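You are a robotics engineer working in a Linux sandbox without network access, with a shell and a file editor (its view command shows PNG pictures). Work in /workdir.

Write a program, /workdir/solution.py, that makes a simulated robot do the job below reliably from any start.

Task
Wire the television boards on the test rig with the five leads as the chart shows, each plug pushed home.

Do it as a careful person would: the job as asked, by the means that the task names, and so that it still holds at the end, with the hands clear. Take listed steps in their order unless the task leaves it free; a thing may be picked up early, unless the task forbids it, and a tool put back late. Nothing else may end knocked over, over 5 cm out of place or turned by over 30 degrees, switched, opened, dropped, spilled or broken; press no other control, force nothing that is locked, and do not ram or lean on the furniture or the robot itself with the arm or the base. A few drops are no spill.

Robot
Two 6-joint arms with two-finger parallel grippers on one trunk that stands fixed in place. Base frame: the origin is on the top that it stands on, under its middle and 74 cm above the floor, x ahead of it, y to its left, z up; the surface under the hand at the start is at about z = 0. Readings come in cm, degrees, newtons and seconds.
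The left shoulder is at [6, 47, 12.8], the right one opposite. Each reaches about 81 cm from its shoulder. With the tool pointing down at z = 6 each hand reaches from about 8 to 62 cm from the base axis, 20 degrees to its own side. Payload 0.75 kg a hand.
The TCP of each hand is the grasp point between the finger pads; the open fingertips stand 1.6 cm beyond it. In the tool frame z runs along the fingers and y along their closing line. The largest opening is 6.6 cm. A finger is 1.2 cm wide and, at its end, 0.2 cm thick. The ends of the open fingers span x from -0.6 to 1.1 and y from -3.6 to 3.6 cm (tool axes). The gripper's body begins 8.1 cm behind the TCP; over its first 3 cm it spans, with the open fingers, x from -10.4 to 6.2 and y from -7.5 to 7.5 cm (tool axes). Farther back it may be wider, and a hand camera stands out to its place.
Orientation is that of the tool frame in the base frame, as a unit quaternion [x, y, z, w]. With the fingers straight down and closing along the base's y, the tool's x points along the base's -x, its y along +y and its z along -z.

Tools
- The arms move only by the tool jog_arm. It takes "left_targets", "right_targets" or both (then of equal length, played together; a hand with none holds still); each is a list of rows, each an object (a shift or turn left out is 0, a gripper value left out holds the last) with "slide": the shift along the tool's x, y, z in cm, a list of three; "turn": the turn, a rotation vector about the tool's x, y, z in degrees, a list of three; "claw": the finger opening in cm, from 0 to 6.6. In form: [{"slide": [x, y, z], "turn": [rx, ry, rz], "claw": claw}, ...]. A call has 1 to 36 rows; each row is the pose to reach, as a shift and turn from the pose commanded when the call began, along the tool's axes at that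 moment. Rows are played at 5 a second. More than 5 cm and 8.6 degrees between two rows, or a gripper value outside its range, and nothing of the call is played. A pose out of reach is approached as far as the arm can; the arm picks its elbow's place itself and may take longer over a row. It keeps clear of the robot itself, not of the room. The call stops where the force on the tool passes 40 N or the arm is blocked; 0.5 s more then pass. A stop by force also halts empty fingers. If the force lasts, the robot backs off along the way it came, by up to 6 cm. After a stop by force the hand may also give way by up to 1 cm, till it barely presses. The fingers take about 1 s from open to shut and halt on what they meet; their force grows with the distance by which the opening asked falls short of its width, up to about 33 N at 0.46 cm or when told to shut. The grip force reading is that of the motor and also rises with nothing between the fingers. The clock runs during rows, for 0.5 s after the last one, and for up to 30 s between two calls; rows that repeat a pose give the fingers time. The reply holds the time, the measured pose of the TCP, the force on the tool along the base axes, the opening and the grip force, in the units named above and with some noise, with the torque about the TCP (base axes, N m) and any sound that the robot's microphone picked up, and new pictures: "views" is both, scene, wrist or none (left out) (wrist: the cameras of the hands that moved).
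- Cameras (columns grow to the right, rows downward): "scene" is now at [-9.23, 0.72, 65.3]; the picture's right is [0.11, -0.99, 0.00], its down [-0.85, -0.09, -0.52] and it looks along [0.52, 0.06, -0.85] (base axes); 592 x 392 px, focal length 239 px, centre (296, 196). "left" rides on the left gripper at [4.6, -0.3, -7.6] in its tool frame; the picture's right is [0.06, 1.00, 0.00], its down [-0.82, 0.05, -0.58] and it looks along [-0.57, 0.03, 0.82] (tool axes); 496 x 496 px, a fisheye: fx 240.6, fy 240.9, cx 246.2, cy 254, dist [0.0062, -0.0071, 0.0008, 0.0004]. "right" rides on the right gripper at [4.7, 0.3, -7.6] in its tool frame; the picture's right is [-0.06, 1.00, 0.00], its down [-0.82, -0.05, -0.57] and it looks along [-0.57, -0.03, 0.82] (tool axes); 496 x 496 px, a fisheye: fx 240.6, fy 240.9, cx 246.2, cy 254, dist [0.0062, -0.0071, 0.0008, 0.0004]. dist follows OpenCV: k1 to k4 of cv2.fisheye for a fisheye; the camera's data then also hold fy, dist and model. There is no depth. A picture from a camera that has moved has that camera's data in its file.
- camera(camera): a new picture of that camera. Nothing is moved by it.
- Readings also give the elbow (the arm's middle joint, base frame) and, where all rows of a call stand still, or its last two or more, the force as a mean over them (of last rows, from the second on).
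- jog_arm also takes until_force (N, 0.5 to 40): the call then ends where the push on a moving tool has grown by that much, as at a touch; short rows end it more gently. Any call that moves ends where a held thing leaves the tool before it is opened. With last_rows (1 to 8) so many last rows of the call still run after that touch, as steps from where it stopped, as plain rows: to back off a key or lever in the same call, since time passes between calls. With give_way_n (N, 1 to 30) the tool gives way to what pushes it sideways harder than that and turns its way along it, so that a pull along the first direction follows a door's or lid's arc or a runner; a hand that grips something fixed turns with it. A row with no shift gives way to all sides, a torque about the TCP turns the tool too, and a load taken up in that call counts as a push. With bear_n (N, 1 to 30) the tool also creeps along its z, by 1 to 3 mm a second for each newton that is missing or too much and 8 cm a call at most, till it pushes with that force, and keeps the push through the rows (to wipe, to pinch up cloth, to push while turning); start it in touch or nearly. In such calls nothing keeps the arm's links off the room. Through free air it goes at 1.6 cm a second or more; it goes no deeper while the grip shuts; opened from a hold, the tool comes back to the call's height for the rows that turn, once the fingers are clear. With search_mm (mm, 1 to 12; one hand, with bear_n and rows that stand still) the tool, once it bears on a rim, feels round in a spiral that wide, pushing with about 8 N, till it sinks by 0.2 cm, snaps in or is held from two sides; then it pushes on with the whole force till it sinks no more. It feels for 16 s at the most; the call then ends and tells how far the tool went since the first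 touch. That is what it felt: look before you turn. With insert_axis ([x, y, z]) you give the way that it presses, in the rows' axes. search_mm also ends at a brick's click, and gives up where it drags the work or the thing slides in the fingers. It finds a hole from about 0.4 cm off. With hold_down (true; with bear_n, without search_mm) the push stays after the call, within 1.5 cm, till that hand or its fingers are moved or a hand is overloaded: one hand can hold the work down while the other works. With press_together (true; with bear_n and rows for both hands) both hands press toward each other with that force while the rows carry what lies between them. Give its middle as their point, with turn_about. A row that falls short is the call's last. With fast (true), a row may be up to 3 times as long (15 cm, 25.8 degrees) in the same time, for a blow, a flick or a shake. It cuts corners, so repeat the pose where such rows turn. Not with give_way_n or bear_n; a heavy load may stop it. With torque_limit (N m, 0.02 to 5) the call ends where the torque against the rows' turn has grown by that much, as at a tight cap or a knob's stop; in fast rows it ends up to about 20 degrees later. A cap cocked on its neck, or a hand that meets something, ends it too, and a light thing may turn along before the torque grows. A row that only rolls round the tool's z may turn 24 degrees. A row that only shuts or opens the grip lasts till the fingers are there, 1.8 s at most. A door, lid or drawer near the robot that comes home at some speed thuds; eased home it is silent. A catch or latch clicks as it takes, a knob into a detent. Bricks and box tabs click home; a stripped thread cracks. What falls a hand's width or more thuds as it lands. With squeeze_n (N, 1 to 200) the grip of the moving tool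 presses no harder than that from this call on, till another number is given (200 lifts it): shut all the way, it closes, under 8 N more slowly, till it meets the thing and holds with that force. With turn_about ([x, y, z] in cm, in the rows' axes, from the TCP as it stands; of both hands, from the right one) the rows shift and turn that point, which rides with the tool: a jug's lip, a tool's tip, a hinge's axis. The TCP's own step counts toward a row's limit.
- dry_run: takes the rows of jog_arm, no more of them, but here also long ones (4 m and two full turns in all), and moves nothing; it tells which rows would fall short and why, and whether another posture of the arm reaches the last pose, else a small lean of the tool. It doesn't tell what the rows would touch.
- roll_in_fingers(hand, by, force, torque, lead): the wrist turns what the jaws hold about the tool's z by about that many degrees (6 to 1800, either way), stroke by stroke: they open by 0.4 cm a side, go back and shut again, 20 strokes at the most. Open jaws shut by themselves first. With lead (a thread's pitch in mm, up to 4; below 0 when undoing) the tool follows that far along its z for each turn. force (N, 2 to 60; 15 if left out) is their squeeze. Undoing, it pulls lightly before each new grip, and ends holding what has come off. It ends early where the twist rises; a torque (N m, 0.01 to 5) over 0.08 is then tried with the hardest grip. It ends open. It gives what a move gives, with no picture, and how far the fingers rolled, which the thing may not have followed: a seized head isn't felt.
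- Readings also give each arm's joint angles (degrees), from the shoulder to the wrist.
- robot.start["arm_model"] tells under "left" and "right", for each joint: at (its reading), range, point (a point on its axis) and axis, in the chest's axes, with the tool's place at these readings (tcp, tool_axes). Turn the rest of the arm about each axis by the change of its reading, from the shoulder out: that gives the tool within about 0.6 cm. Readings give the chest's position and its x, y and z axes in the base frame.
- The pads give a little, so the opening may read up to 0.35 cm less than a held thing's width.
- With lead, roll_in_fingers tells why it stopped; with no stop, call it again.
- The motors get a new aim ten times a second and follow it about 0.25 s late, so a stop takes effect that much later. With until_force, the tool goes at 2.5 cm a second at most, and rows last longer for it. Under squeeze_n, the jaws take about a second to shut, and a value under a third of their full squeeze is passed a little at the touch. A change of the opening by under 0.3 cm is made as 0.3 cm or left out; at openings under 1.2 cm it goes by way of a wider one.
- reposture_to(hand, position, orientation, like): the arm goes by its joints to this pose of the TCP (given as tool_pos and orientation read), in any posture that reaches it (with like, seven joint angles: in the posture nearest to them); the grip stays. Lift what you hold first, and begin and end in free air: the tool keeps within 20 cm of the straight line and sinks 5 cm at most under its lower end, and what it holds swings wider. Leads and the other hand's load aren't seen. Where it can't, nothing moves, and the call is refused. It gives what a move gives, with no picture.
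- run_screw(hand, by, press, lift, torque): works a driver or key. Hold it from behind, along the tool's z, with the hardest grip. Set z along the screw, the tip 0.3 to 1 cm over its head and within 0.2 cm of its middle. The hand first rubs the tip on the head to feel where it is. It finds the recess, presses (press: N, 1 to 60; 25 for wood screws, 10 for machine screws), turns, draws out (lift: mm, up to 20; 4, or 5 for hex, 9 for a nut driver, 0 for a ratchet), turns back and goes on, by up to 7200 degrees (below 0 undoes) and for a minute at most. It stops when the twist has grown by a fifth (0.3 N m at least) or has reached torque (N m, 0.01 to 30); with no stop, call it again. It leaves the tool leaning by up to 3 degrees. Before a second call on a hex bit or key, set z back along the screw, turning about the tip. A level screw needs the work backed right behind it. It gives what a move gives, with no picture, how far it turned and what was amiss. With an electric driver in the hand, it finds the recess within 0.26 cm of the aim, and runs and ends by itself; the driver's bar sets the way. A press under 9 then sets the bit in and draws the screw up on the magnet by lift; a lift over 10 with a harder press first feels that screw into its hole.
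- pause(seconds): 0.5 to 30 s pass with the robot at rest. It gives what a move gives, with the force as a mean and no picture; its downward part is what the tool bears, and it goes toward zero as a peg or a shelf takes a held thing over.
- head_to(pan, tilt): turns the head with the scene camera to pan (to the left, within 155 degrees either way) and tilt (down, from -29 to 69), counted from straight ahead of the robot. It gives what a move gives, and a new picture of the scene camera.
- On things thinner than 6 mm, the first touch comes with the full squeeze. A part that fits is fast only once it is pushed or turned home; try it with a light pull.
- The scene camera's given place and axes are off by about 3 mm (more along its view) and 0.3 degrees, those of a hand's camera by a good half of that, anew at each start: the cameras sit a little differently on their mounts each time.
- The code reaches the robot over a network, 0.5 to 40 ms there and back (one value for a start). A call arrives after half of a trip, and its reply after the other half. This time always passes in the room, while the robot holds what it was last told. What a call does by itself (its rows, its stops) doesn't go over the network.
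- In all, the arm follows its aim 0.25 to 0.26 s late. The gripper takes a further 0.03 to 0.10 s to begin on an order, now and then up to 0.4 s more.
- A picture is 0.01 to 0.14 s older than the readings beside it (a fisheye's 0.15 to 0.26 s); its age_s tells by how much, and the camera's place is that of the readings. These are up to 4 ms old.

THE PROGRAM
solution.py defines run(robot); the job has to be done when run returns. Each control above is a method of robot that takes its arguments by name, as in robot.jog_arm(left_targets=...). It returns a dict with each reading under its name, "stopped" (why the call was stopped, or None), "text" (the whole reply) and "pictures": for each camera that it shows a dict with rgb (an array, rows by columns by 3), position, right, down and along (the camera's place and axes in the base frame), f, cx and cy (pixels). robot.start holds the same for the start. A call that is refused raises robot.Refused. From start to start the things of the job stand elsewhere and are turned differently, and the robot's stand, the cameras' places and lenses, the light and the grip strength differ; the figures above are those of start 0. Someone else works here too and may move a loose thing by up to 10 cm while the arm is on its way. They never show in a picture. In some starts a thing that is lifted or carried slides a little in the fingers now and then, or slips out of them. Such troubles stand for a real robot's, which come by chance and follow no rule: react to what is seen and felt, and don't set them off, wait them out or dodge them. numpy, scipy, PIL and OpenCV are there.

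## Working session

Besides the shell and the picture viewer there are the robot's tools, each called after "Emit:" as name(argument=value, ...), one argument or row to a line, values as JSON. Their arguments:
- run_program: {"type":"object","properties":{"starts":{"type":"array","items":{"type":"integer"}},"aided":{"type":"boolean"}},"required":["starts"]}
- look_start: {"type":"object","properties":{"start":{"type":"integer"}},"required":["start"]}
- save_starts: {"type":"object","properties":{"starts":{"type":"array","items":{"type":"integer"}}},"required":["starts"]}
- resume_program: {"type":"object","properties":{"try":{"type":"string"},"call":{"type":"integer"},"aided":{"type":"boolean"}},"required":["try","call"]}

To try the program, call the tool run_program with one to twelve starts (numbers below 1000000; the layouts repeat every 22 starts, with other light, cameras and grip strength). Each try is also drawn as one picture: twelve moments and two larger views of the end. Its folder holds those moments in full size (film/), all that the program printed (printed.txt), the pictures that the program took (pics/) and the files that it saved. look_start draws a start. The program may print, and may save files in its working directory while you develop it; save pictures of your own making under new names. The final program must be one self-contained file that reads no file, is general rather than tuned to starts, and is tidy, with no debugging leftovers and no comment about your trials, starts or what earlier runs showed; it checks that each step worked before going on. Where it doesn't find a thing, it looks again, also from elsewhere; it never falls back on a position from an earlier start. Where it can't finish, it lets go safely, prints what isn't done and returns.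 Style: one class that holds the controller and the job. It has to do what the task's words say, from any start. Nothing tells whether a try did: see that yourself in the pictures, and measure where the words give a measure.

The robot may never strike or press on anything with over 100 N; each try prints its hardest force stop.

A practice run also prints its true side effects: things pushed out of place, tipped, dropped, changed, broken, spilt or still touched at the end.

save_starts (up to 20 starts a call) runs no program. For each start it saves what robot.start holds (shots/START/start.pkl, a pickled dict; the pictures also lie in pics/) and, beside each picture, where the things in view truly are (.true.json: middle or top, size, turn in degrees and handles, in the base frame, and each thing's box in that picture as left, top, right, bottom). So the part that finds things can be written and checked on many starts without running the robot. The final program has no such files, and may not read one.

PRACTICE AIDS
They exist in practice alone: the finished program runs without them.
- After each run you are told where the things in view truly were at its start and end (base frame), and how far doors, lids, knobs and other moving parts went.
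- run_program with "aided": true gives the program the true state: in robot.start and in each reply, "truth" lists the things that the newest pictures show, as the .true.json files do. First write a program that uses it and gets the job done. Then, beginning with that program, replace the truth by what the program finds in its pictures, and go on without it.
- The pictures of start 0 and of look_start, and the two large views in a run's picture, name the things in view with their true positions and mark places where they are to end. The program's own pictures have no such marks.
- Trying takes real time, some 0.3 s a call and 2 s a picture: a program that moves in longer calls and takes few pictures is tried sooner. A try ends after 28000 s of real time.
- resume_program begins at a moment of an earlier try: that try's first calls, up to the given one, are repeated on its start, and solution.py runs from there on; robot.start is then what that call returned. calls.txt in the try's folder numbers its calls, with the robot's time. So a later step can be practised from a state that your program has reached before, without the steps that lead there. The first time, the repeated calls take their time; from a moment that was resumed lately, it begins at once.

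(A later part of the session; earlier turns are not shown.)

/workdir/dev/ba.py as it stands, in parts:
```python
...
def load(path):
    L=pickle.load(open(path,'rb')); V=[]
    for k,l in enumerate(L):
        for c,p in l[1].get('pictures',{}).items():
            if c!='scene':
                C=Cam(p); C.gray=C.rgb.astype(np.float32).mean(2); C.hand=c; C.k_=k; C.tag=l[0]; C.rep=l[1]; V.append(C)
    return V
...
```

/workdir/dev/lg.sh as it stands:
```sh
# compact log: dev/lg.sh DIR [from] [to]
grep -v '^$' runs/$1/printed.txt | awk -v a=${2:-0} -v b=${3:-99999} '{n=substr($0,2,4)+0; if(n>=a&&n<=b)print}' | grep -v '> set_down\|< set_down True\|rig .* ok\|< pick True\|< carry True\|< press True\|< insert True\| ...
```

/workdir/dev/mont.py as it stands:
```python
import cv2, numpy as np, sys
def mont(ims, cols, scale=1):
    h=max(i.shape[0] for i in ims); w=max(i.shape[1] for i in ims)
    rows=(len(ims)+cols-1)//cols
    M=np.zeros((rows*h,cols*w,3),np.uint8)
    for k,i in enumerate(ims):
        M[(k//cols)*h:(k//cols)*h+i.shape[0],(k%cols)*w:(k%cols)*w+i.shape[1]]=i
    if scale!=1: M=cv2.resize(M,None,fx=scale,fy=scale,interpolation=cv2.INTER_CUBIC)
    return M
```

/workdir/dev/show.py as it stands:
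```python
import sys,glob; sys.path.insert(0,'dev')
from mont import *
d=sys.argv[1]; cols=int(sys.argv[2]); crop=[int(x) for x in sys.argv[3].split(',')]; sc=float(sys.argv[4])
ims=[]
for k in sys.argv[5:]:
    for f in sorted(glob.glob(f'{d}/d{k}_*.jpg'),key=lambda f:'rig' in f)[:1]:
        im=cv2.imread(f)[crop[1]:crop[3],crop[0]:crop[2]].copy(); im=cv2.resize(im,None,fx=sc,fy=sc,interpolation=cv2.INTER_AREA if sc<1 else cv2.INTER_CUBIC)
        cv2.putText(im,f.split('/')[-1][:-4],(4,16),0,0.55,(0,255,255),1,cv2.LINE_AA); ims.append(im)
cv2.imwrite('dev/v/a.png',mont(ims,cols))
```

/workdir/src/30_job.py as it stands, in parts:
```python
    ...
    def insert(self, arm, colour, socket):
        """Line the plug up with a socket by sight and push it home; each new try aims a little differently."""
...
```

Emit:
run_program(
  starts=[6600,9615,12630,15646,18661,21676,24692,27707],
)

```text
start 6600: the program ran to its end; ended at 951 s after 714 calls; force stops 1, the hardest at 42 N; side effects: none; picture: runs/020_start6600/film.png
truly, at the start (base frame, cm): red lead middle [18.8, 29.3, 0.3]; red plug middle [24.3, 36.0, 0.5], turned -60.0 degrees; red plug middle [27.3, 31.1, 0.5], turned -58.0 degrees; black lead middle [19.0, 26.0, 0.5]; black plug middle [27.7, 24.6, 0.5], turned -120.0 degrees; black plug middle [25.0, 20.1, 0.5], turned -111.0 degrees; blue lead middle [18.8, -20.1, 0.4]; blue plug middle [24.4, -12.9, 0.5], turned -56.0 degrees; blue plug middle [27.3, -18.5, 0.5], turned -56.0 degrees; yellow lead middle [15.5, -27.6, 0.4]; yellow plug middle [26.4, -25.9, 0.5], turned -111.0 degrees; yellow plug middle [21.5, -35.9, 0.5], turned -110.0 degrees; green lead middle [13.5, 5.2, 0.2]; green plug middle [25.7, 10.7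, 0.5], turned -108.0 degrees; green plug middle [20.1, -6.5, 0.5], turned -108.0 degrees; wiring chart middle [55.4, 9.3, 11.5], turned -89.0 degrees
truly, at the end (base frame, cm): red lead middle [22.9, 24.9, 2.7]; red plug middle [30.9, 29.0, 3.9], turned -90.0 degrees; red plug middle [30.9, 20.7, 3.9], turned -90.0 degrees; black lead middle [22.8, 11.2, 3.0]; black plug middle [31.0, 14.8, 4.0], turned -90.0 degrees; black plug middle [30.9, 7.5, 4.0], turned -90.0 degrees; blue lead middle [22.7, -11.1, 3.0]; blue plug middle [30.9, -8.1, 4.0], turned -90.0 degrees; blue plug middle [30.9, -14.4, 3.9], turned -91.0 degrees; yellow lead middle [22.4, -13.7, 2.1]; yellow plug middle [30.5, -19.8, 1.0], turned -177.0 degrees; yellow plug middle [21.8, -22.9, 0.7], turned -136.0 degrees; green lead middle [23.2, -12.2, 2.9]; green plug middle [31.0, 2.3, 4.0], turned -90.0 degrees; green plug middle [30.9, -26.4, 3.9], turned -91.0 degrees; wiring chart middle [55.4, 9.3, 11.5], turned -89.0 degrees
The yellow plug is not home in socket 9.
The green plug is not home in socket 10.
The yellow plug does not sit well in the fingers.
Not done: yellow plug in socket 6, yellow plug in socket 9

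start 9615: the program ran to its end; ended at 610 s after 451 calls; force stops 0; side effects: none; picture: runs/020_start9615/film.png
truly, at the start (base frame, cm): red lead middle [23.1, 44.5, 0.3]; red plug middle [31.8, 43.1, 0.5], turned -121.0 degrees; red plug middle [28.5, 37.5, 0.5], turned -121.0 degrees; black lead middle [28.8, 32.8, 0.3]; black plug middle [37.5, 30.7, 0.5], turned -127.0 degrees; black plug middle [33.6, 25.5, 0.5], turned -127.0 degrees; blue lead middle [29.7, -7.8, 0.3]; blue plug middle [38.3, -5.6, 0.5], turned -97.0 degrees; blue plug middle [37.5, -12.0, 0.5], turned -97.0 degrees; yellow lead middle [18.9, -23.9, 0.3]; yellow plug middle [27.1, -17.0, 0.5], turned -82.0 degrees; yellow plug middle [28.7, -28.4, 0.5], turned -82.0 degrees; green lead middle [27.2, 9.8, 0.2]; green plug middle [35.0, 20.7, 0.5], turned -78.0 degrees; green plug middle [38.7, 3.0, 0.5], turned -78.0 degrees; wiring chart middle [64.5, 12.0, 11.5], turned -90.0 degrees
truly, at the end (base frame, cm): red lead middle [32.8, 29.9, 3.0]; red plug middle [41.0, 34.0, 4.0], turned -90.0 degrees; red plug middle [40.9, 25.7, 4.0], turned -90.0 degrees; black lead middle [32.8, 15.9, 3.1]; black plug middle [40.9, 19.8, 4.0], turned -90.0 degrees; black plug middle [40.9, 12.5, 4.0], turned -90.0 degrees; blue lead middle [32.9, -6.3, 2.4]; blue plug middle [40.9, -3.1, 4.0], turned -90.0 degrees; blue plug middle [41.0, -9.5, 4.0], turned -90.0 degrees; yellow lead middle [32.6, -6.8, 2.5]; yellow plug middle [40.9, 2.1, 4.0], turned -90.0 degrees; yellow plug middle [40.9, -15.7, 3.9], turned -90.0 degrees; green lead middle [33.1, -7.1, 3.0]; green plug middle [40.9, 7.3, 4.0], turned -90.0 degrees; green plug middle [40.9, -21.4, 4.0],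 turned -90.0 degrees; battery rest middle [11.9, -75.0, 0.6], turned -90.0 degrees
All five leads are plugged home.

start 12630: the program ran to its end; ended at 555 s after 413 calls; force stops 0; side effects: none; picture: runs/020_start12630/film.png
truly, at the start (base frame, cm): red lead middle [25.9, 30.9, 0.3]; red plug middle [34.8, 31.4, 0.5], turned -108.0 degrees; red plug middle [32.7, 25.2, 0.5], turned -108.0 degrees; black lead middle [18.7, 20.4, 0.3]; black plug middle [27.5, 21.5, 0.5], turned -105.0 degrees; black plug middle [25.9, 15.2, 0.5], turned -105.0 degrees; blue lead middle [24.6, -21.4, 0.3]; blue plug middle [32.6, -17.6, 0.5], turned -86.0 degrees; blue plug middle [33.1, -24.0, 0.5], turned -86.0 degrees; yellow lead middle [23.8, -34.6, 0.3]; yellow plug middle [31.8, -27.4, 0.5], turned -80.0 degrees; yellow plug middle [33.7, -38.8, 0.5], turned -80.0 degrees; green lead middle [18.1, -5.3, 0.2]; green plug middle [24.4, 6.4, 0.5], turned -70.0 degrees; green plug middle [30.4, -10.5, 0.5], turned -70.0 degrees; wiring chart middle [59.3, 1.1, 11.5], turned -89.0 degrees
truly, at the end (base frame, cm): red lead middle [27.9, 19.9, 2.9]; red plug middle [36.0, 24.0, 4.0], turned -90.0 degrees; red plug middle [35.9, 15.7, 3.9], turned -90.0 degrees; black lead middle [27.8, 6.2, 3.0]; black plug middle [36.0, 9.8, 4.0], turned -90.0 degrees; black plug middle [36.0, 2.5, 4.0], turned -90.0 degrees; blue lead middle [27.8, -16.3, 2.6]; blue plug middle [35.9, -13.2, 3.9], turned -90.0 degrees; blue plug middle [35.9, -19.4, 4.0], turned -90.0 degrees; yellow lead middle [27.6, -16.8, 2.7]; yellow plug middle [35.9, -8.0, 4.0], turned -90.0 degrees; yellow plug middle [35.9, -25.6, 3.9], turned -90.0 degrees; green lead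 middle [28.1, -17.1, 3.1]; green plug middle [35.9, -2.7, 3.9], turned -90.0 degrees; green plug middle [35.9, -31.4, 4.0], turned -90.0 degrees
All five leads are plugged home.

start 15646: the program ran to its end; ended at 639 s after 489 calls; force stops 0; side effects: none; picture: runs/020_start15646/film.png
truly, at the start (base frame, cm): red lead middle [28.7, 31.2, 0.3]; red plug middle [36.4, 35.4, 0.5], turned -83.0 degrees; red plug middle [37.2, 29.0, 0.5], turned -83.0 degrees; black lead middle [29.4, 8.2, 0.3]; black plug middle [35.2, 14.9, 0.5], turned -62.0 degrees; black plug middle [38.3, 9.2, 0.5], turned -62.0 degrees; blue lead middle [26.1, -21.2, 0.3]; blue plug middle [34.4, -18.1, 0.5], turned -90.0 degrees; blue plug middle [34.3, -24.6, 0.5], turned -90.0 degrees; yellow lead middle [26.2, -35.7, 0.3]; yellow plug middle [34.1, -28.5, 0.5], turned -80.0 degrees; yellow plug middle [36.1, -39.8, 0.5], turned -80.0 degrees; green lead middle [22.4, 1.7, 0.3]; green plug middle [31.9, 11.0, 0.5], turned -88.0 degrees; green plug middle [32.6, -6.8, 0.5], turned -88.0 degrees; wiring chart middle [66.0, -1.0, 11.5], turned -89.0 degrees
truly, at the end (base frame, cm): red lead middle [32.9, 19.9, 2.6]; red plug middle [40.9, 24.0, 3.9], turned -90.0 degrees; red plug middle [40.9, 15.7, 3.9], turned -90.0 degrees; black lead middle [32.8, 6.2, 3.0]; black plug middle [41.0, 9.8, 4.0], turned -90.0 degrees; black plug middle [40.9, 2.5, 4.0], turned -90.0 degrees; blue lead middle [33.0, -16.3, 2.1]; blue plug middle [40.9, -13.1, 4.0], turned -90.0 degrees; blue plug middle [40.9, -19.4, 3.9], turned -90.0 degrees; yellow lead middle [32.5, -16.8, 2.6]; yellow plug middle [40.9, -8.0, 3.9], turned -90.0 degrees; yellow plug middle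 [40.9, -25.6, 3.9], turned -90.0 degrees; green lead middle [33.1, -17.1, 2.6]; green plug middle [40.9, -2.8, 3.9], turned -90.0 degrees; green plug middle [40.9, -31.4, 4.0], turned -90.0 degrees
The green plug is not home in socket 10.
All five leads are plugged home.

start 18661: the program ran to its end; ended at 582 s after 442 calls; force stops 0; side effects: none; picture: runs/020_start18661/film.png
truly, at the start (base frame, cm): red lead middle [24.6, 41.8, 0.3]; red plug middle [33.0, 39.2, 0.5], turned -129.0 degrees; red plug middle [28.9, 34.1, 0.5], turned -129.0 degrees; black lead middle [11.2, 16.9, 0.3]; black plug middle [18.3, 22.3, 0.5], turned -74.0 degrees; black plug middle [20.1, 16.0, 0.5], turned -74.0 degrees; blue lead middle [17.4, -10.7, 0.3]; blue plug middle [26.0, -8.7, 0.5], turned -98.0 degrees; blue plug middle [25.1, -15.2, 0.5], turned -98.0 degrees; yellow lead middle [5.1, -22.0, 0.3]; yellow plug middle [15.4, -19.2, 0.5], turned -107.0 degrees; yellow plug middle [12.0, -30.2, 0.5], turned -107.0 degrees; green lead middle [18.1, 5.8, 0.2]; green plug middle [28.2, 15.3, 0.5], turned -91.0 degrees; green plug middle [27.8, -2.7, 0.5], turned -91.0 degrees; wiring chart middle [53.9, -1.7, 11.5], turned -90.0 degrees
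truly, at the end (base frame, cm): red lead middle [22.8, 24.9, 3.7]; red plug middle [30.9, 29.0, 4.1], turned -90.0 degrees; red plug middle [30.9, 20.7, 4.0], turned -90.0 degrees; black lead middle [22.8, 11.2, 3.2]; black plug middle [30.9, 14.8, 4.0], turned -90.0 degrees; black plug middle [30.9, 7.5, 4.0], turned -90.0 degrees; blue lead middle [22.9, -11.3, 2.4]; blue plug middle [30.9, -8.1, 4.0], turned -90.0 degrees; blue plug middle [30.9, -14.4, 3.9], turned -90.0 degrees; yellow lead middle [22.6, -11.8, 2.6]; yellow plug middle [30.9, -2.9, 4.0], turned -89.0 degrees; yellow plug middle [30.9, -20.6, 3.9], turned -90.0 degrees; green lead middle [23.1, -12.3, 3.0]; green plug middle [30.9, 2.3, 4.0], turned -90.0 degrees; green plug middle [30.9, -26.4, 4.0], turned -90.0 degrees
All five leads are plugged home.

start 21676: the program ran to its end; ended at 613 s after 457 calls; force stops 0; side effects: none; picture: runs/020_start21676/film.png
truly, at the start (base frame, cm): red lead middle [17.6, 32.0, 0.3]; red plug middle [24.2, 37.8, 0.5], turned -71.0 degrees; red plug middle [26.4, 31.7, 0.5], turned -71.0 degrees; black lead middle [18.2, 21.4, 0.3]; black plug middle [26.3, 24.9, 0.5], turned -88.0 degrees; black plug middle [26.5, 18.4, 0.5], turned -88.0 degrees; blue lead middle [14.3, -7.0, 0.4]; blue plug middle [21.4, -1.4, 0.5], turned -74.0 degrees; blue plug middle [23.2, -8.7, 0.5], turned -78.0 degrees; yellow lead middle [15.5, -27.5, 0.3]; yellow plug middle [26.1, -26.6, 0.5], turned -117.0 degrees; yellow plug middle [20.8, -36.8, 0.5], turned -117.0 degrees; green lead middle [18.1, 5.2, 0.2]; green plug middle [28.3, 13.9, 0.5], turned -92.0 degrees; green plug middle [27.7, -4.1, 0.5], turned -91.0 degrees; wiring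 chart middle [54.7, 3.5, 11.5], turned -91.0 degrees
truly, at the end (base frame, cm): red lead middle [22.9, 24.9, 2.7]; red plug middle [30.9, 29.0, 3.9], turned -90.0 degrees; red plug middle [30.9, 20.7, 3.9], turned -90.0 degrees; black lead middle [22.8, 11.2, 3.0]; black plug middle [30.9, 14.9, 4.0], turned -90.0 degrees; black plug middle [31.0, 7.5, 4.0], turned -90.0 degrees; blue lead middle [22.9, -11.3, 2.5]; blue plug middle [30.9, -8.1, 3.9], turned -90.0 degrees; blue plug middle [31.0, -14.4, 4.0], turned -90.0 degrees; yellow lead middle [22.6, -11.8, 2.7]; yellow plug middle [30.9, -2.9, 3.9], turned -90.0 degrees; yellow plug middle [30.9, -20.6, 4.0], turned -90.0 degrees; green lead middle [23.1, -12.1, 3.1]; green plug middle [31.0, 2.3, 4.0], turned -90.0 degrees; green plug middle [30.9, -26.4, 4.0], turned -90.0 degrees
All five leads are plugged home.

start 24692: the program ran to its end; ended at 544 s after 420 calls; force stops 0; side effects: none; picture: runs/020_start24692/film.png
truly, at the start (base frame, cm): red lead middle [28.1, 43.4, 0.3]; red plug middle [36.6, 41.2, 0.5], turned -125.0 degrees; red plug middle [32.9, 35.9, 0.5], turned -125.0 degrees; black lead middle [29.9, 19.0, 0.3]; black plug middle [38.1, 20.3, 0.5], turned -95.0 degrees; black plug middle [37.5, 13.9, 0.5], turned -95.0 degrees; blue lead middle [26.9, -7.2, 0.3]; blue plug middle [36.1, -7.6, 0.5], turned -121.0 degrees; blue plug middle [32.7, -13.2, 0.5], turned -121.0 degrees; yellow lead middle [20.8, -22.2, 0.3]; yellow plug middle [31.2, -19.8, 0.5], turned -110.0 degrees; yellow plug middle [27.4, -30.6, 0.5], turned -110.0 degrees; green lead middle [21.7, 6.1, 0.2]; green plug middle [32.0, 14.7, 0.5], turned -92.0 degrees; green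 plug middle [31.3, -3.3, 0.5], turned -92.0 degrees; wiring chart middle [65.6, -2.0, 11.5], turned -89.0 degrees
truly, at the end (base frame, cm): red lead middle [32.9, 24.9, 2.8]; red plug middle [41.0, 29.0, 4.0], turned -90.0 degrees; red plug middle [40.9, 20.7, 3.9], turned -90.0 degrees; black lead middle [33.0, 12.3, 2.9]; black plug middle [41.0, 14.8, 4.0], turned -90.0 degrees; black plug middle [41.0, 7.5, 4.0], turned -90.0 degrees; blue lead middle [32.9, -12.3, 2.8]; blue plug middle [40.9, -8.1, 4.0], turned -90.0 degrees; blue plug middle [40.9, -14.4, 4.0], turned -90.0 degrees; yellow lead middle [32.6, -11.8, 2.6]; yellow plug middle [40.9, -3.0, 4.0], turned -90.0 degrees; yellow plug middle [40.9, -20.6, 4.0], turned -90.0 degrees; green lead middle [33.1, -12.1, 3.2]; green plug middle [40.9, 2.3, 4.0], turned -90.0 degrees; green plug middle [40.9, -26.4, 4.0], turned -90.0 degrees
All five leads are plugged home.

start 27707: the program ran to its end; ended at 609 s after 455 calls; force stops 0; side effects: none; picture: runs/020_start27707/film.png
truly, at the start (base frame, cm): red lead middle [26.9, 36.4, 0.4]; red plug middle [33.4, 43.1, 0.5], turned -63.0 degrees; red plug middle [35.2, 36.8, 0.6], turned -62.0 degrees; black lead middle [24.3, 29.1, 0.5]; black plug middle [32.7, 29.4, 0.5], turned -115.0 degrees; black plug middle [31.2, 22.7, 0.5], turned -114.0 degrees; blue lead middle [17.8, -17.4, 0.4]; blue plug middle [24.0, -11.0, 0.5], turned -65.0 degrees; blue plug middle [26.7, -17.0, 0.5], turned -65.0 degrees; yellow lead middle [18.9, -23.0, 0.3]; yellow plug middle [29.6, -23.1, 0.5], turned -123.0 degrees; yellow plug middle [23.3, -32.7, 0.5], turned -123.0 degrees; green lead middle [18.2, 2.9, 0.2];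 green plug middle [28.2, 11.7, 0.5], turned -91.0 degrees; green plug middle [28.0, -6.3, 0.5], turned -91.0 degrees; wiring chart middle [59.5, 3.9, 11.5], turned -90.0 degrees
truly, at the end (base frame, cm): red lead middle [28.8, 22.3, 2.9]; red plug middle [35.9, 29.0, 4.0], turned -89.0 degrees; red plug middle [35.9, 20.7, 3.9], turned -89.0 degrees; black lead middle [28.2, 12.9, 3.1]; black plug middle [35.9, 14.8, 4.0], turned -91.0 degrees; black plug middle [36.0, 7.5, 4.0], turned -90.0 degrees; blue lead middle [27.9, -11.3, 2.6]; blue plug middle [35.9, -8.2, 4.0], turned -90.0 degrees; blue plug middle [35.9, -14.4, 4.0], turned -90.0 degrees; yellow lead middle [27.6, -11.8, 2.7]; yellow plug middle [35.9, -3.0, 4.0], turned -90.0 degrees; yellow plug middle [35.9, -20.6, 4.0], turned -90.0 degrees; green lead middle [28.1, -12.1, 3.1]; green plug middle [35.9, 2.3, 4.0], turned -90.0 degrees; green plug middle [35.9, -26.4, 4.0], turned -91.0 degrees
All five leads are plugged home.
```

View /workdir/runs/020_start6600/film.png

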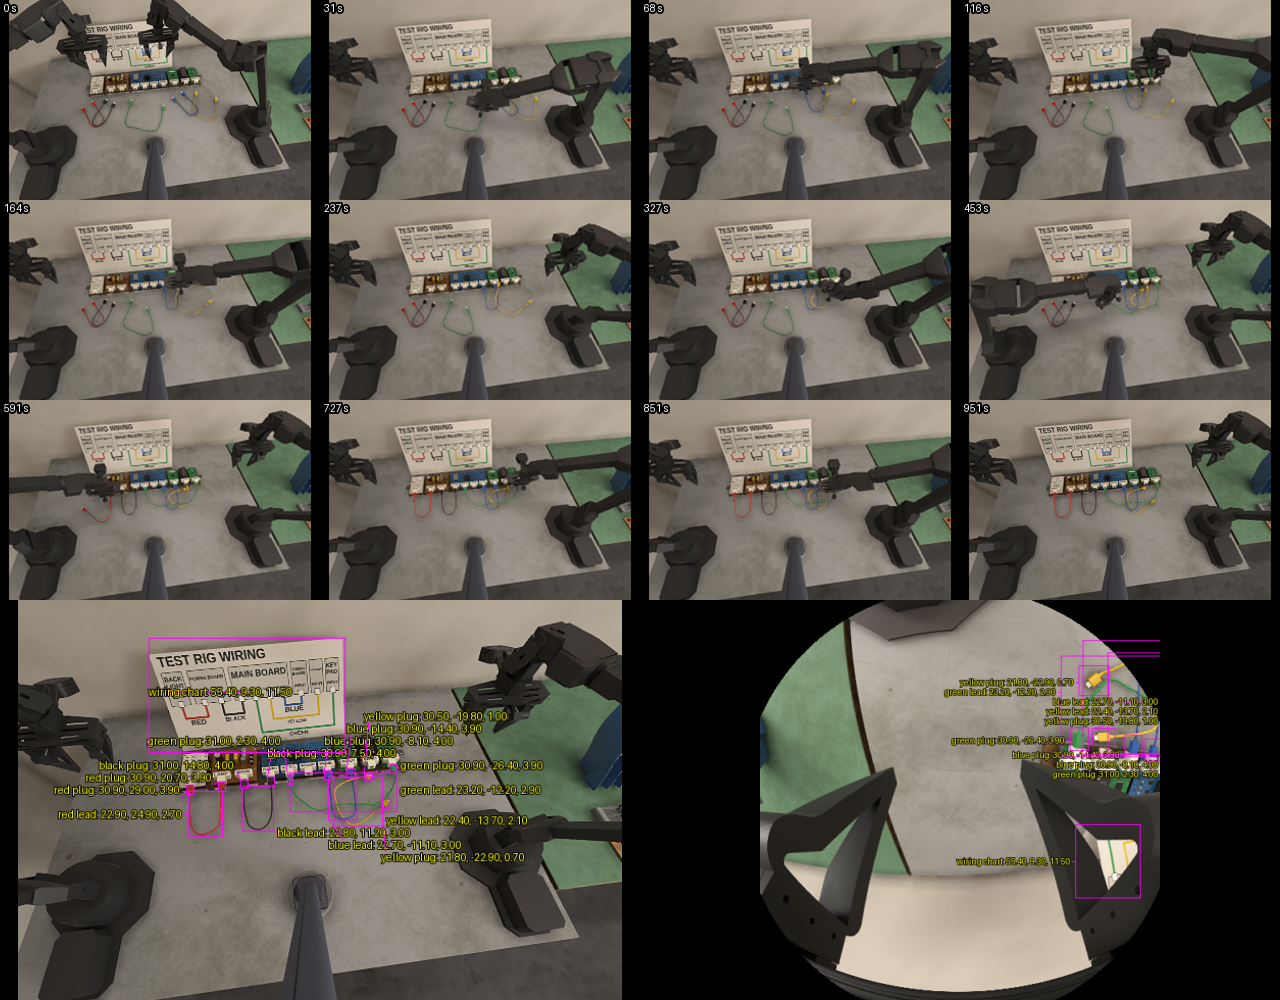

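```bash
cd /workdir && cat > dev/seq.py <<'E'
import sys,glob,json,numpy as np
d=sys.argv[1]
out=[]
for f in sorted(glob.glob(f'runs/{d}/pics/*.json')):
    j=json.load(open(f)); n=f.split('/')[-1][:-5]
    if 'position' in j: out.append(f"{n[:5]}({j['position'][0]:.0f},{j['position'][1]:.0f},{j['position'][2]:.0f})")
print(' '.join(out))
E
python dev/seq.py 020_start6600; grep -v 'jog_arm$\|camera$\|dry_run$' runs/020_start6600/calls.txt | head -20
```

```text
000_l(25,19,35) 000_r(30,-5,31) 000_s(-10,-1,65) 003_l(25,42,28) 007_r(24,-42,28) 008_s(-10,-1,65) 011_r(21,-13,26) 015_r(21,-6,25) 018_r(12,-3,13) 022_r(13,-4,9) 041_r(21,-13,25) 044_r(17,-17,13) 048_r(18,-16,10) 059_r(22,-7,11) 063_r(23,-7,11) 075_r(23,-7,15) 081_r(21,-16,25) 085_r(21,-16,13) 088_r(22,-17,10) 094_r(22,-17,10) 107_r(21,-16,25) 110_r(20,-15,11) 114_r(22,-16,8) 121_r(22,-16,8) 133_r(20,-14,10) 135_r(21,-14,10) 148_r(21,-14,14) 153_r(21,-25,25) 156_r(21,-10,25) 160_r(25,-11,25) 163_r(14,-30,13) 169_r(21,-24,25) 172_r(21,-10,25) 178_r(29,-15,13) 185_r(21,-24,25) 188_r(21,-10,25) 191_r(25,-9,25) 194_r(25,-24,25) 198_r(15,-17,25) 202_l(21,5,26) 207_r(21,-39,25) 211_l(15,1,26) 216_r(15,-35,25) 219_r(17,-24,13) 222_r(17,-25,10) 232_r(21,-20,11) 234_r(23,-20,11) 246_r(23,-20,15) 252_r(21,-2,25) 255_r(26,-11,13) 259_r(22,-19,10) 265_r(21,-10,25) 268_r(23,-8,10) 272_r(20,-18,7) 277_r(21,-10,25) 280_r(24,-8,10) 285_r(20,-18,8) 290_r(23,-11,16) 295_r(23,-23,16) 300_r(23,-19,16) 306_r(21,-11,25) 309_r(26,-11,13) 314_r(21,-18,25) 317_r(21,-4,25) 322_r(12,1,13) 325_r(12,1,9) 336_r(21,-26,11) 339_r(23,-26,11) 349_r(23,-26,15) 356_l(21,7,25) 359_l(18,-5,13) 362_l(19,-4,10) 374_l(22,2,11) 376_l(23,2,11) 387_l(23,2,15) 393_l(21,16,25) 396_l(17,23,13) 399_l(18,23,10) 408_l(22,7,11) 411_l(23,8,11) 422_l(23,7,15) 427_l(21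,20,25) 430_l(20,15,13) 434_l(21,16,10) 443_l(22,15,11) 445_l(23,15,11) 457_l(23,15,15) 462_l(21,28,25) 465_l(21,27,13) 468_l(21,27,10) 476_l(22,21,11) 480_l(23,21,11) 494_l(23,21,15) 499_l(21,32,25) 502_l(20,29,13) 507_l(20,30,10) 516_l(21,29,11) 519_l(23,29,11) 536_l(23,29,15) 541_l(23,26,16) 546_l(23,12,16) 552_r(22,-0,16) 557_r(23,-17,16) 562_r(22,-29,16) 568_r(23,-25,16) 573_r(23,-25,16) 577_r(24,-25,13) 584_r(21,-26,11) 586_r(22,-26,11) 599_r(22,-26,14) 605_l(23,26,16) 610_l(23,12,16) 616_r(23,0,16) 621_r(23,-17,16) 626_r(23,-29,16) 631_r(21,-12,25) 635_r(25,-7,25) 638_r(25,-23,25) 641_r(15,-15,25) 645_l(21,6,25) 649_r(21,-37,25) 652_r(30,-28,13) 657_r(21,-12,25) 660_r(25,-8,25) 663_r(25,-23,25) 666_r(15,-15,25) 671_l(21,6,26) 675_r(21,-38,25) 679_l(15,2,26) 683_r(15,-34,25) 686_r(20,-18,12) 690_r(22,-21,9) 701_r(20,-20,10) 710_r(21,-12,25) 713_r(30,-11,13) 721_r(21,-12,25) 724_r(30,-11,13) 733_r(21,-12,25) 736_r(30,-11,13) 746_l(23,26,16) 751_l(23,12,16) 757_r(23,-0,16) 762_r(23,-17,16) 768_r(23,-29,16)
1 0.8 s reposture_to
4 3.9 s reposture_to
663 879.4 s reposture_to
674 897.6 s reposture_to
686 917.9 s reposture_to
```

```bash
cd /workdir && cat > dev/pics.py <<'E'
import sys,glob,cv2,numpy as np
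sys.path.insert(0,'dev')
from mont import mont
d=sys.argv[1]; cols=int(sys.argv[2]); c=[int(x) for x in sys.argv[3].split(',')]; sc=float(sys.argv[4]); ims=[]
for k in sys.argv[5:]:
    f=glob.glob(f'runs/{d}/pics/{k}_*.png')[0]
    im=cv2.imread(f)[::-1,::-1][c[1]:c[3],c[0]:c[2]].copy(); im=cv2.resize(im,None,fx=sc,fy=sc,interpolation=cv2.INTER_AREA if sc<1 else cv2.INTER_CUBIC)
    cv2.putText(im,f.split('/')[-1][:-4],(4,14),0,0.45,(0,255,255),1,cv2.LINE_AA); ims.append(im)
cv2.imwrite('dev/v/a.png',mont(ims,cols))
E
python dev/pics.py 020_start6600 4 60,120,440,480 1.0 041 044 081 085 088 094 107 110 114 121 133 153
```

```text
(no output)
```

View /workdir/dev/v/a.png

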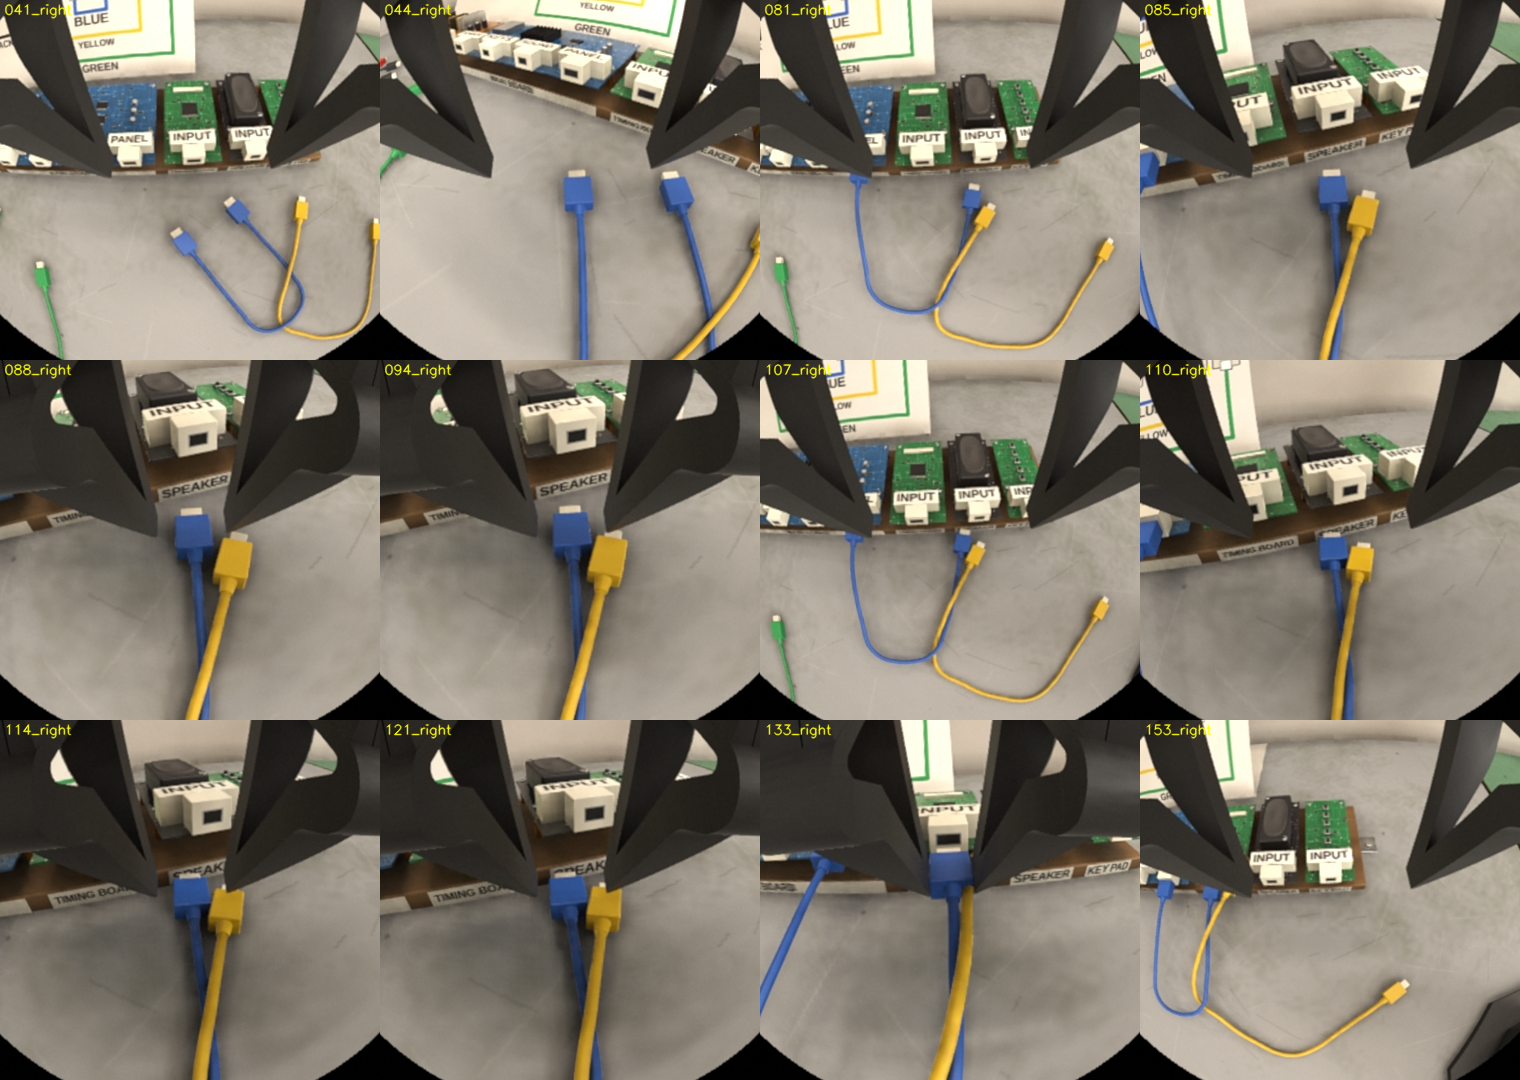

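```bash
cd /workdir && python dev/pics.py 020_start6600 4 60,120,440,480 1.0 156 163 178 188 252 255 259 268 277 285 306 631
```

```text
(no output)
```

View /workdir/dev/v/a.png

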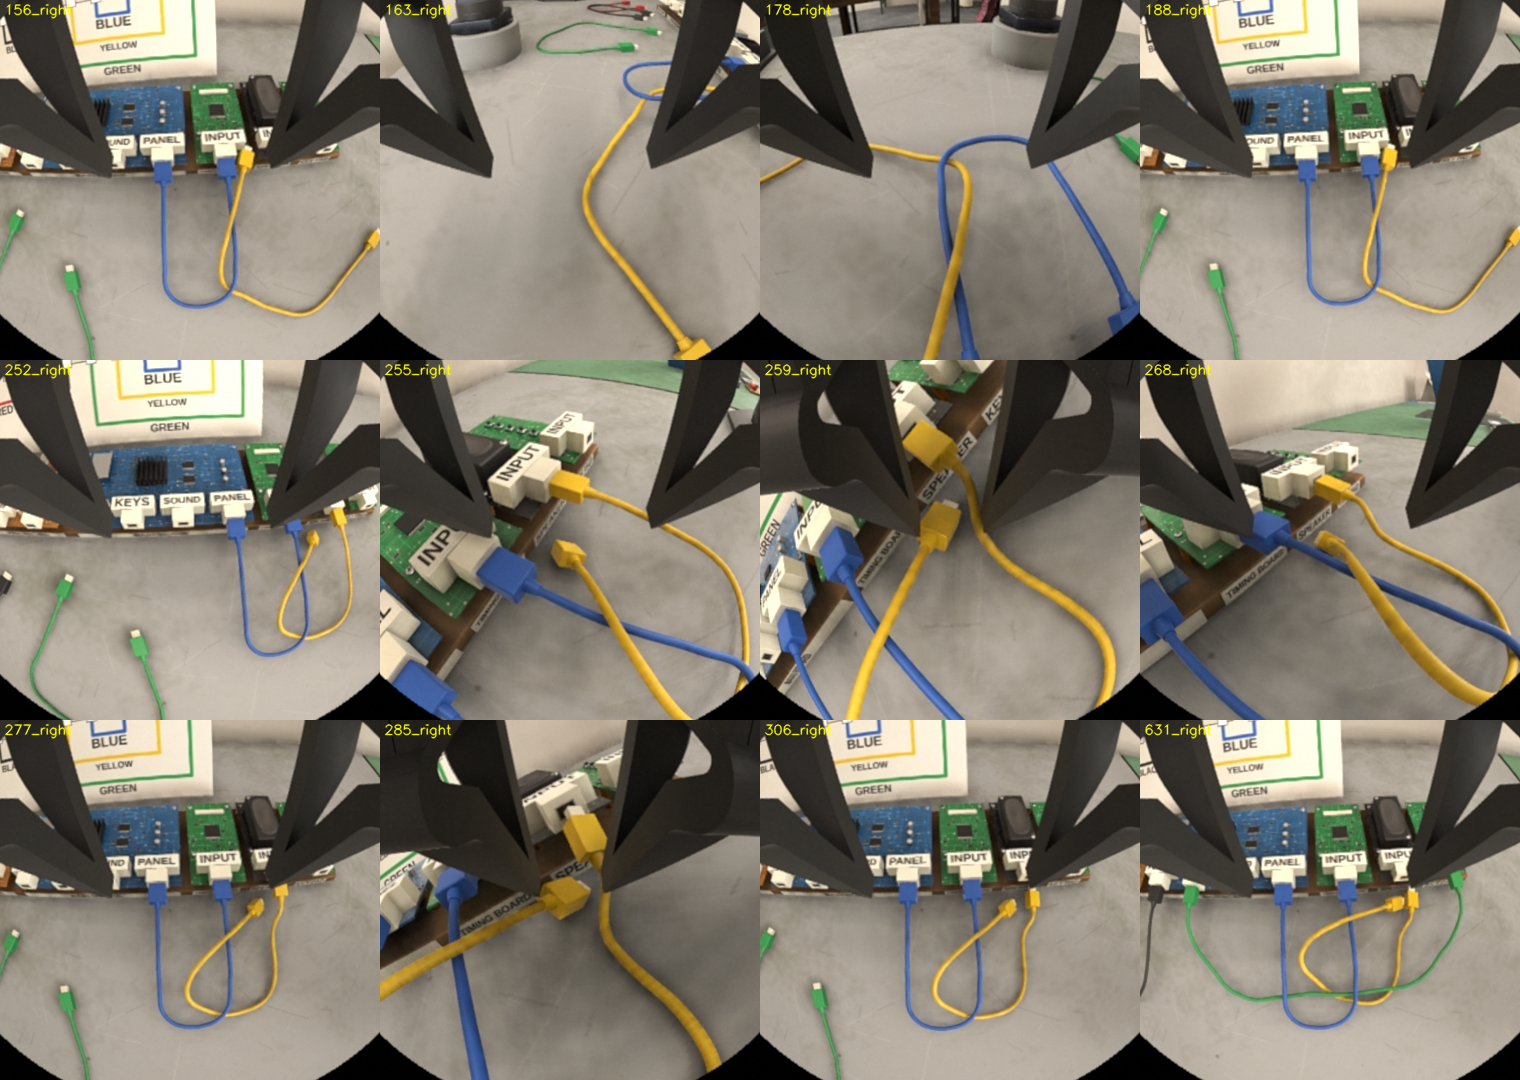

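```bash
cd /workdir && for d in runs/01[3-8]_*; do awk -v d=${d#runs/} '/> pick/{line=$0; s=""; n=0} /< set_down/{s=s" "$NF} /\] *shut/{s=s" shut("$(NF>0?0:0)")"; sub(/shut\(.*/,"",s); match($0,/shut 0.0 [0-9.]*/); s=s substr($0,RSTART+9,RLENGTH-9)} /again NOTHING/{s=s" NOTHING"} /GO FAILED/{s=s" GO"} /< pick/{ if (s !~ /^ True 1\.[0-9]*$/) print d, line, "=>", s, $NF}' $d/printed.txt; done | sed 's/  */ /g; s/roll -\?0.0 pitch -\?0.0//' | cut -c1-200
```

```text
013_start3 [335] > pick left black [-5.33 26.51 0.5 ] yaw 5.8  => GO FAILED
013_start3 [382] > pick left black [-5.35 26.51 0.5 ] yaw 6.4  => GO FAILED
013_start3 [479] > pick left red [-14.38 22.97 0.5 ] yaw -17.1  => GO FAILED
013_start3 [517] > pick left red [-14.43 23.01 0.5 ] yaw -16.8  => GO FAILED
013_start3 [546] > pick left black [-4.2 20.07 0.5 ] yaw 10.0  => GO FAILED
013_start3 [575] > pick left black [-4.22 20.06 0.5 ] yaw 9.8  => GO FAILED
013_start3 [604] > pick left black [-4.21 20.08 0.5 ] yaw 9.9  => GO FAILED
013_start3 [651] > pick left black [-5.36 26.53 0.5 ] yaw 5.9  => GO FAILED
013_start3 [680] > pick left black [-4.21 20.04 0.5 ] yaw 10.2  => GO FAILED
013_start3 [735] > pick left red [-14.41 23. 0.5 ] yaw -16.3  => GO FAILED
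013_start3 [790] > pick left red [-14.39 23.02 0.5 ] yaw -16.7  => GO FAILED
013_start3 [815] > pick left red [-14.35 23.15 0.5 ] yaw -20.1  => GO FAILED
013_start3 [828] > pick left red [-14.4 23.1 0.5] yaw -17.9  => GO FAILED
013_start3 [853] > pick left red [-14.36 23.15 0.5 ] yaw -20.0  => GO FAILED
013_start3 [901] > pick left black [-4.21 20.07 0.5 ] yaw 11.0  => GO FAILED
013_start3 [930] > pick left black [-4.21 20.05 0.5 ] yaw 10.3  => GO FAILED
013_start3 [959] > pick left black [-4.22 20.06 0.5 ] yaw 12.3  => GO FAILED
013_start3 [988] > pick left black [-4.21 20.05 0.5 ] yaw 9.8  => GO FAILED
013_start3 [1017] > pick left black [-4.22 20.07 0.5 ] yaw 9.9  => GO FAILED
013_start3 [1034] > pick left red [-14.41 23.03 0.5 ] yaw -16.9  => GO FAILED
013_start3 [1047] > pick left red [-14.42 23.08 0.5 ] yaw -17.7  => GO FAILED
013_start3 [1064] > pick left red [-14.41 23.02 0.5 ] yaw -17.3  => GO FAILED
013_start3 [1077] > pick left red [-14.39 23.08 0.5 ] yaw -17.6  => GO FAILED
013_start3 [1094] > pick left red [-14.41 23.01 0.5 ] yaw -16.9  => GO FAILED
018_start110 [ 97] > pick right yellow [ -8.77 -16.92 0.5 ] yaw -46.7  => False False True 0.29 FAILED
018_start110 [132] > pick right blue [ -5.87 -17.6 0.5 ] yaw -25.1  => False True 1.58 True
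018_start110 [165] > pick right yellow [ -9.03 -15.71 0.5 ] yaw -47.0  => False True 1.27 True
```

```bash
cd /workdir && ls runs/018_start110 | grep '^d[01]' | head -40 | tr '\n' ' '; sh dev/lg.sh 018_start110 30 215 | cut -c1-150
```

```text
d010_survey.jpg d013_survey.jpg d016_pick.jpg d019_pick.jpg d033_survey.jpg d036_pick.jpg d040_pick.jpg d049_insert.jpg d053_insert.jpg d064_plug_in.jpg d069_survey.jpg d072_pick.jpg d075_pick.jpg d084_insert.jpg d093_survey.jpg d096_survey.jpg d099_pick.jpg d102_pick.jpg d108_pick.jpg d116_pick.jpg d131_survey.jpg d134_pick.jpg d138_pick.jpg d143_pick.jpg d152_insert.jpg d161_survey.jpg d164_survey.jpg d167_pick.jpg d170_pick.jpg d177_pick.jpg d195_survey.jpg d198_pick.jpg [ 33] < survey ['[ -7.59 -12.84 0.5 ] yaw 33.7', '[ -4.72 -18.49 0.5 ] yaw 33.6']
[ 33] > plug_in blue [ -7.59 -12.84 0.5 ] yaw 33.7 6
[ 34] plan right tilt 15 slack 25.8 15.6 crowd 0.0
[ 45] shut 0.0 1.58 33.2 F [-0.2, 0.2, 4.8] at [ -7.76 -12.73 2.02]
[ 60] move [21. 0. -1.59] F [-20.5, 1.12, 0.91] tip [0.73 0.05 0.05] snap
[ 64] seated 6 home 38 1.0 [ 0.03 -0.03 -0.01] yaw 0.0 roll 0.5 pitch -0.5
[ 64] < plug_in True
[ 64] > advance blue
[ 69] < survey ['[ -2.89 -19.02 0.5 ] yaw -14.9']
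[ 69] > plug_in blue [ -2.89 -19.02 0.5 ] yaw -14.9 7
[ 70] plan right tilt 15 slack 25.5 20.9 crowd 0.0
[ 80] shut 0.0 1.58 32.9 F [0.8, -0.2, -0.4] at [ -2.97 -19.2 2.46]
[ 84] held BAD 28 0.97 d [ 0.16 -0. 0. ] [-0. -1.39 -0.66] toe [ 0.38 -0. 0.46] tilt 15 w 1.58
[ 84] < insert FAILED
[ 84] > lay_down right blue [ -8. -14.22 0.5 ] yaw -0.0
[ 88] < plug_in True
[ 88] > advance blue
[ 93] < survey ['[ -6.72 -16.54 0.5 ] yaw -27.9']
[ 93] > lay_aside yellow [-7.8, -14.2]
[ 96] < survey ['[ -8.77 -16.92 0.5 ] yaw -46.7', '[-13.7 -26.37 0.5 ] yaw -39.0']
[ 96] > shift yellow [ -8.77 -16.92 0.5 ] yaw -46.7 [-11. -19.15 0.5 ] yaw -15.0
[ 97] plan right tilt 15 slack 23.3 28.9 crowd 0.0
[ 99] SIDESTEP -1.2
[105] move F [-1.83, 0.11, 12.92] miss [0.03 0.21 0.36] 
[106] < set_down False
[112] move F [1.66, -10.49, 15.7] miss [ 1.42 -0.44 0.74] 
[113] move F [4.36, -3.45, 14.92] miss [ 1.34 -0.36 0.63] 
[114] < set_down False
[125] shut 0.0 0.29 33.3 F [-0.4, 1.2, 3.2] at [ -8.37 -16.24 1.93]
[126] < pick FAILED
[126] < shift True
[126] > advance blue
[131] < survey ['[ -5.87 -17.6 0.5 ] yaw -25.1']
[131] > plug_in blue [ -5.87 -17.6 0.5 ] yaw -25.1 7
[132] plan right tilt 15 slack 24.8 20.9 crowd 0.0
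[140] move F [-5.19, -2.75, 21.41] miss [-0.25 0.37 0.66] 
[141] < set_down False
[148] shut 0.0 1.58 32.8 F [-0.5, -0.4, -1.2] at [ -5.9 -17.46 2.03]
[152] held BAD 31 1.0 d [-0.47 -0. -0.05] [-0.01 -1.15 -0.03] toe [ 0.87 -0.01 0.01] tilt 15 w 1.58
[152] < insert FAILED
[152] > lay_down right blue [ -9. -13.25 0.5 ] yaw -0.0
[156] < plug_in True
[156] > advance blue
[161] < survey ['[ -7.18 -14.93 0.5 ] yaw -16.4']
[161] > lay_aside yellow [-7.8, -14.2]
[164] < survey ['[ -9.03 -15.71 0.5 ] yaw -47.0', '[-14.17 -24.86 0.5 ] yaw -39.4']
[164] > shift yellow [ -9.03 -15.71 0.5 ] yaw -47.0 [ -9. -19.15 0.5 ] yaw -15.0
[165] plan right tilt 15 slack 22.3 28.2 crowd 0.0
[167] SIDESTEP -1.2
[174] move F [-2.9, -1.02, 13.62] miss [-0.02 0.08 0.44] 
[175] < set_down False
[186] shut 0.0 1.27 33.1 F [-0.9, 0.9, 4.7] at [ -8.93 -15.88 1.98]
[186] > lay_down right yellow [ -9. -19.15 0.5 ] yaw -15.0
[190] < shift True
[190] > advance blue
[195] < survey ['[ -6.42 -20.45 0.5 ] yaw -29.0']
[195] > plug_in blue [ -6.42 -20.45 0.5 ] yaw -29.0 7
[196] plan right tilt 15 slack 27.1 20.9 crowd 0.0
[207] shut 0.0 1.58 32.6 F [-0.3, -0.5, 0.0] at [ -6.58 -20.34 1.99]
```

```bash
cd /workdir && python dev/show.py runs/018_start110 4 120,240,880,960 0.5 033 069 075 084 093 102 131 138 161 170 195 201
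```

```text
(no output)
```

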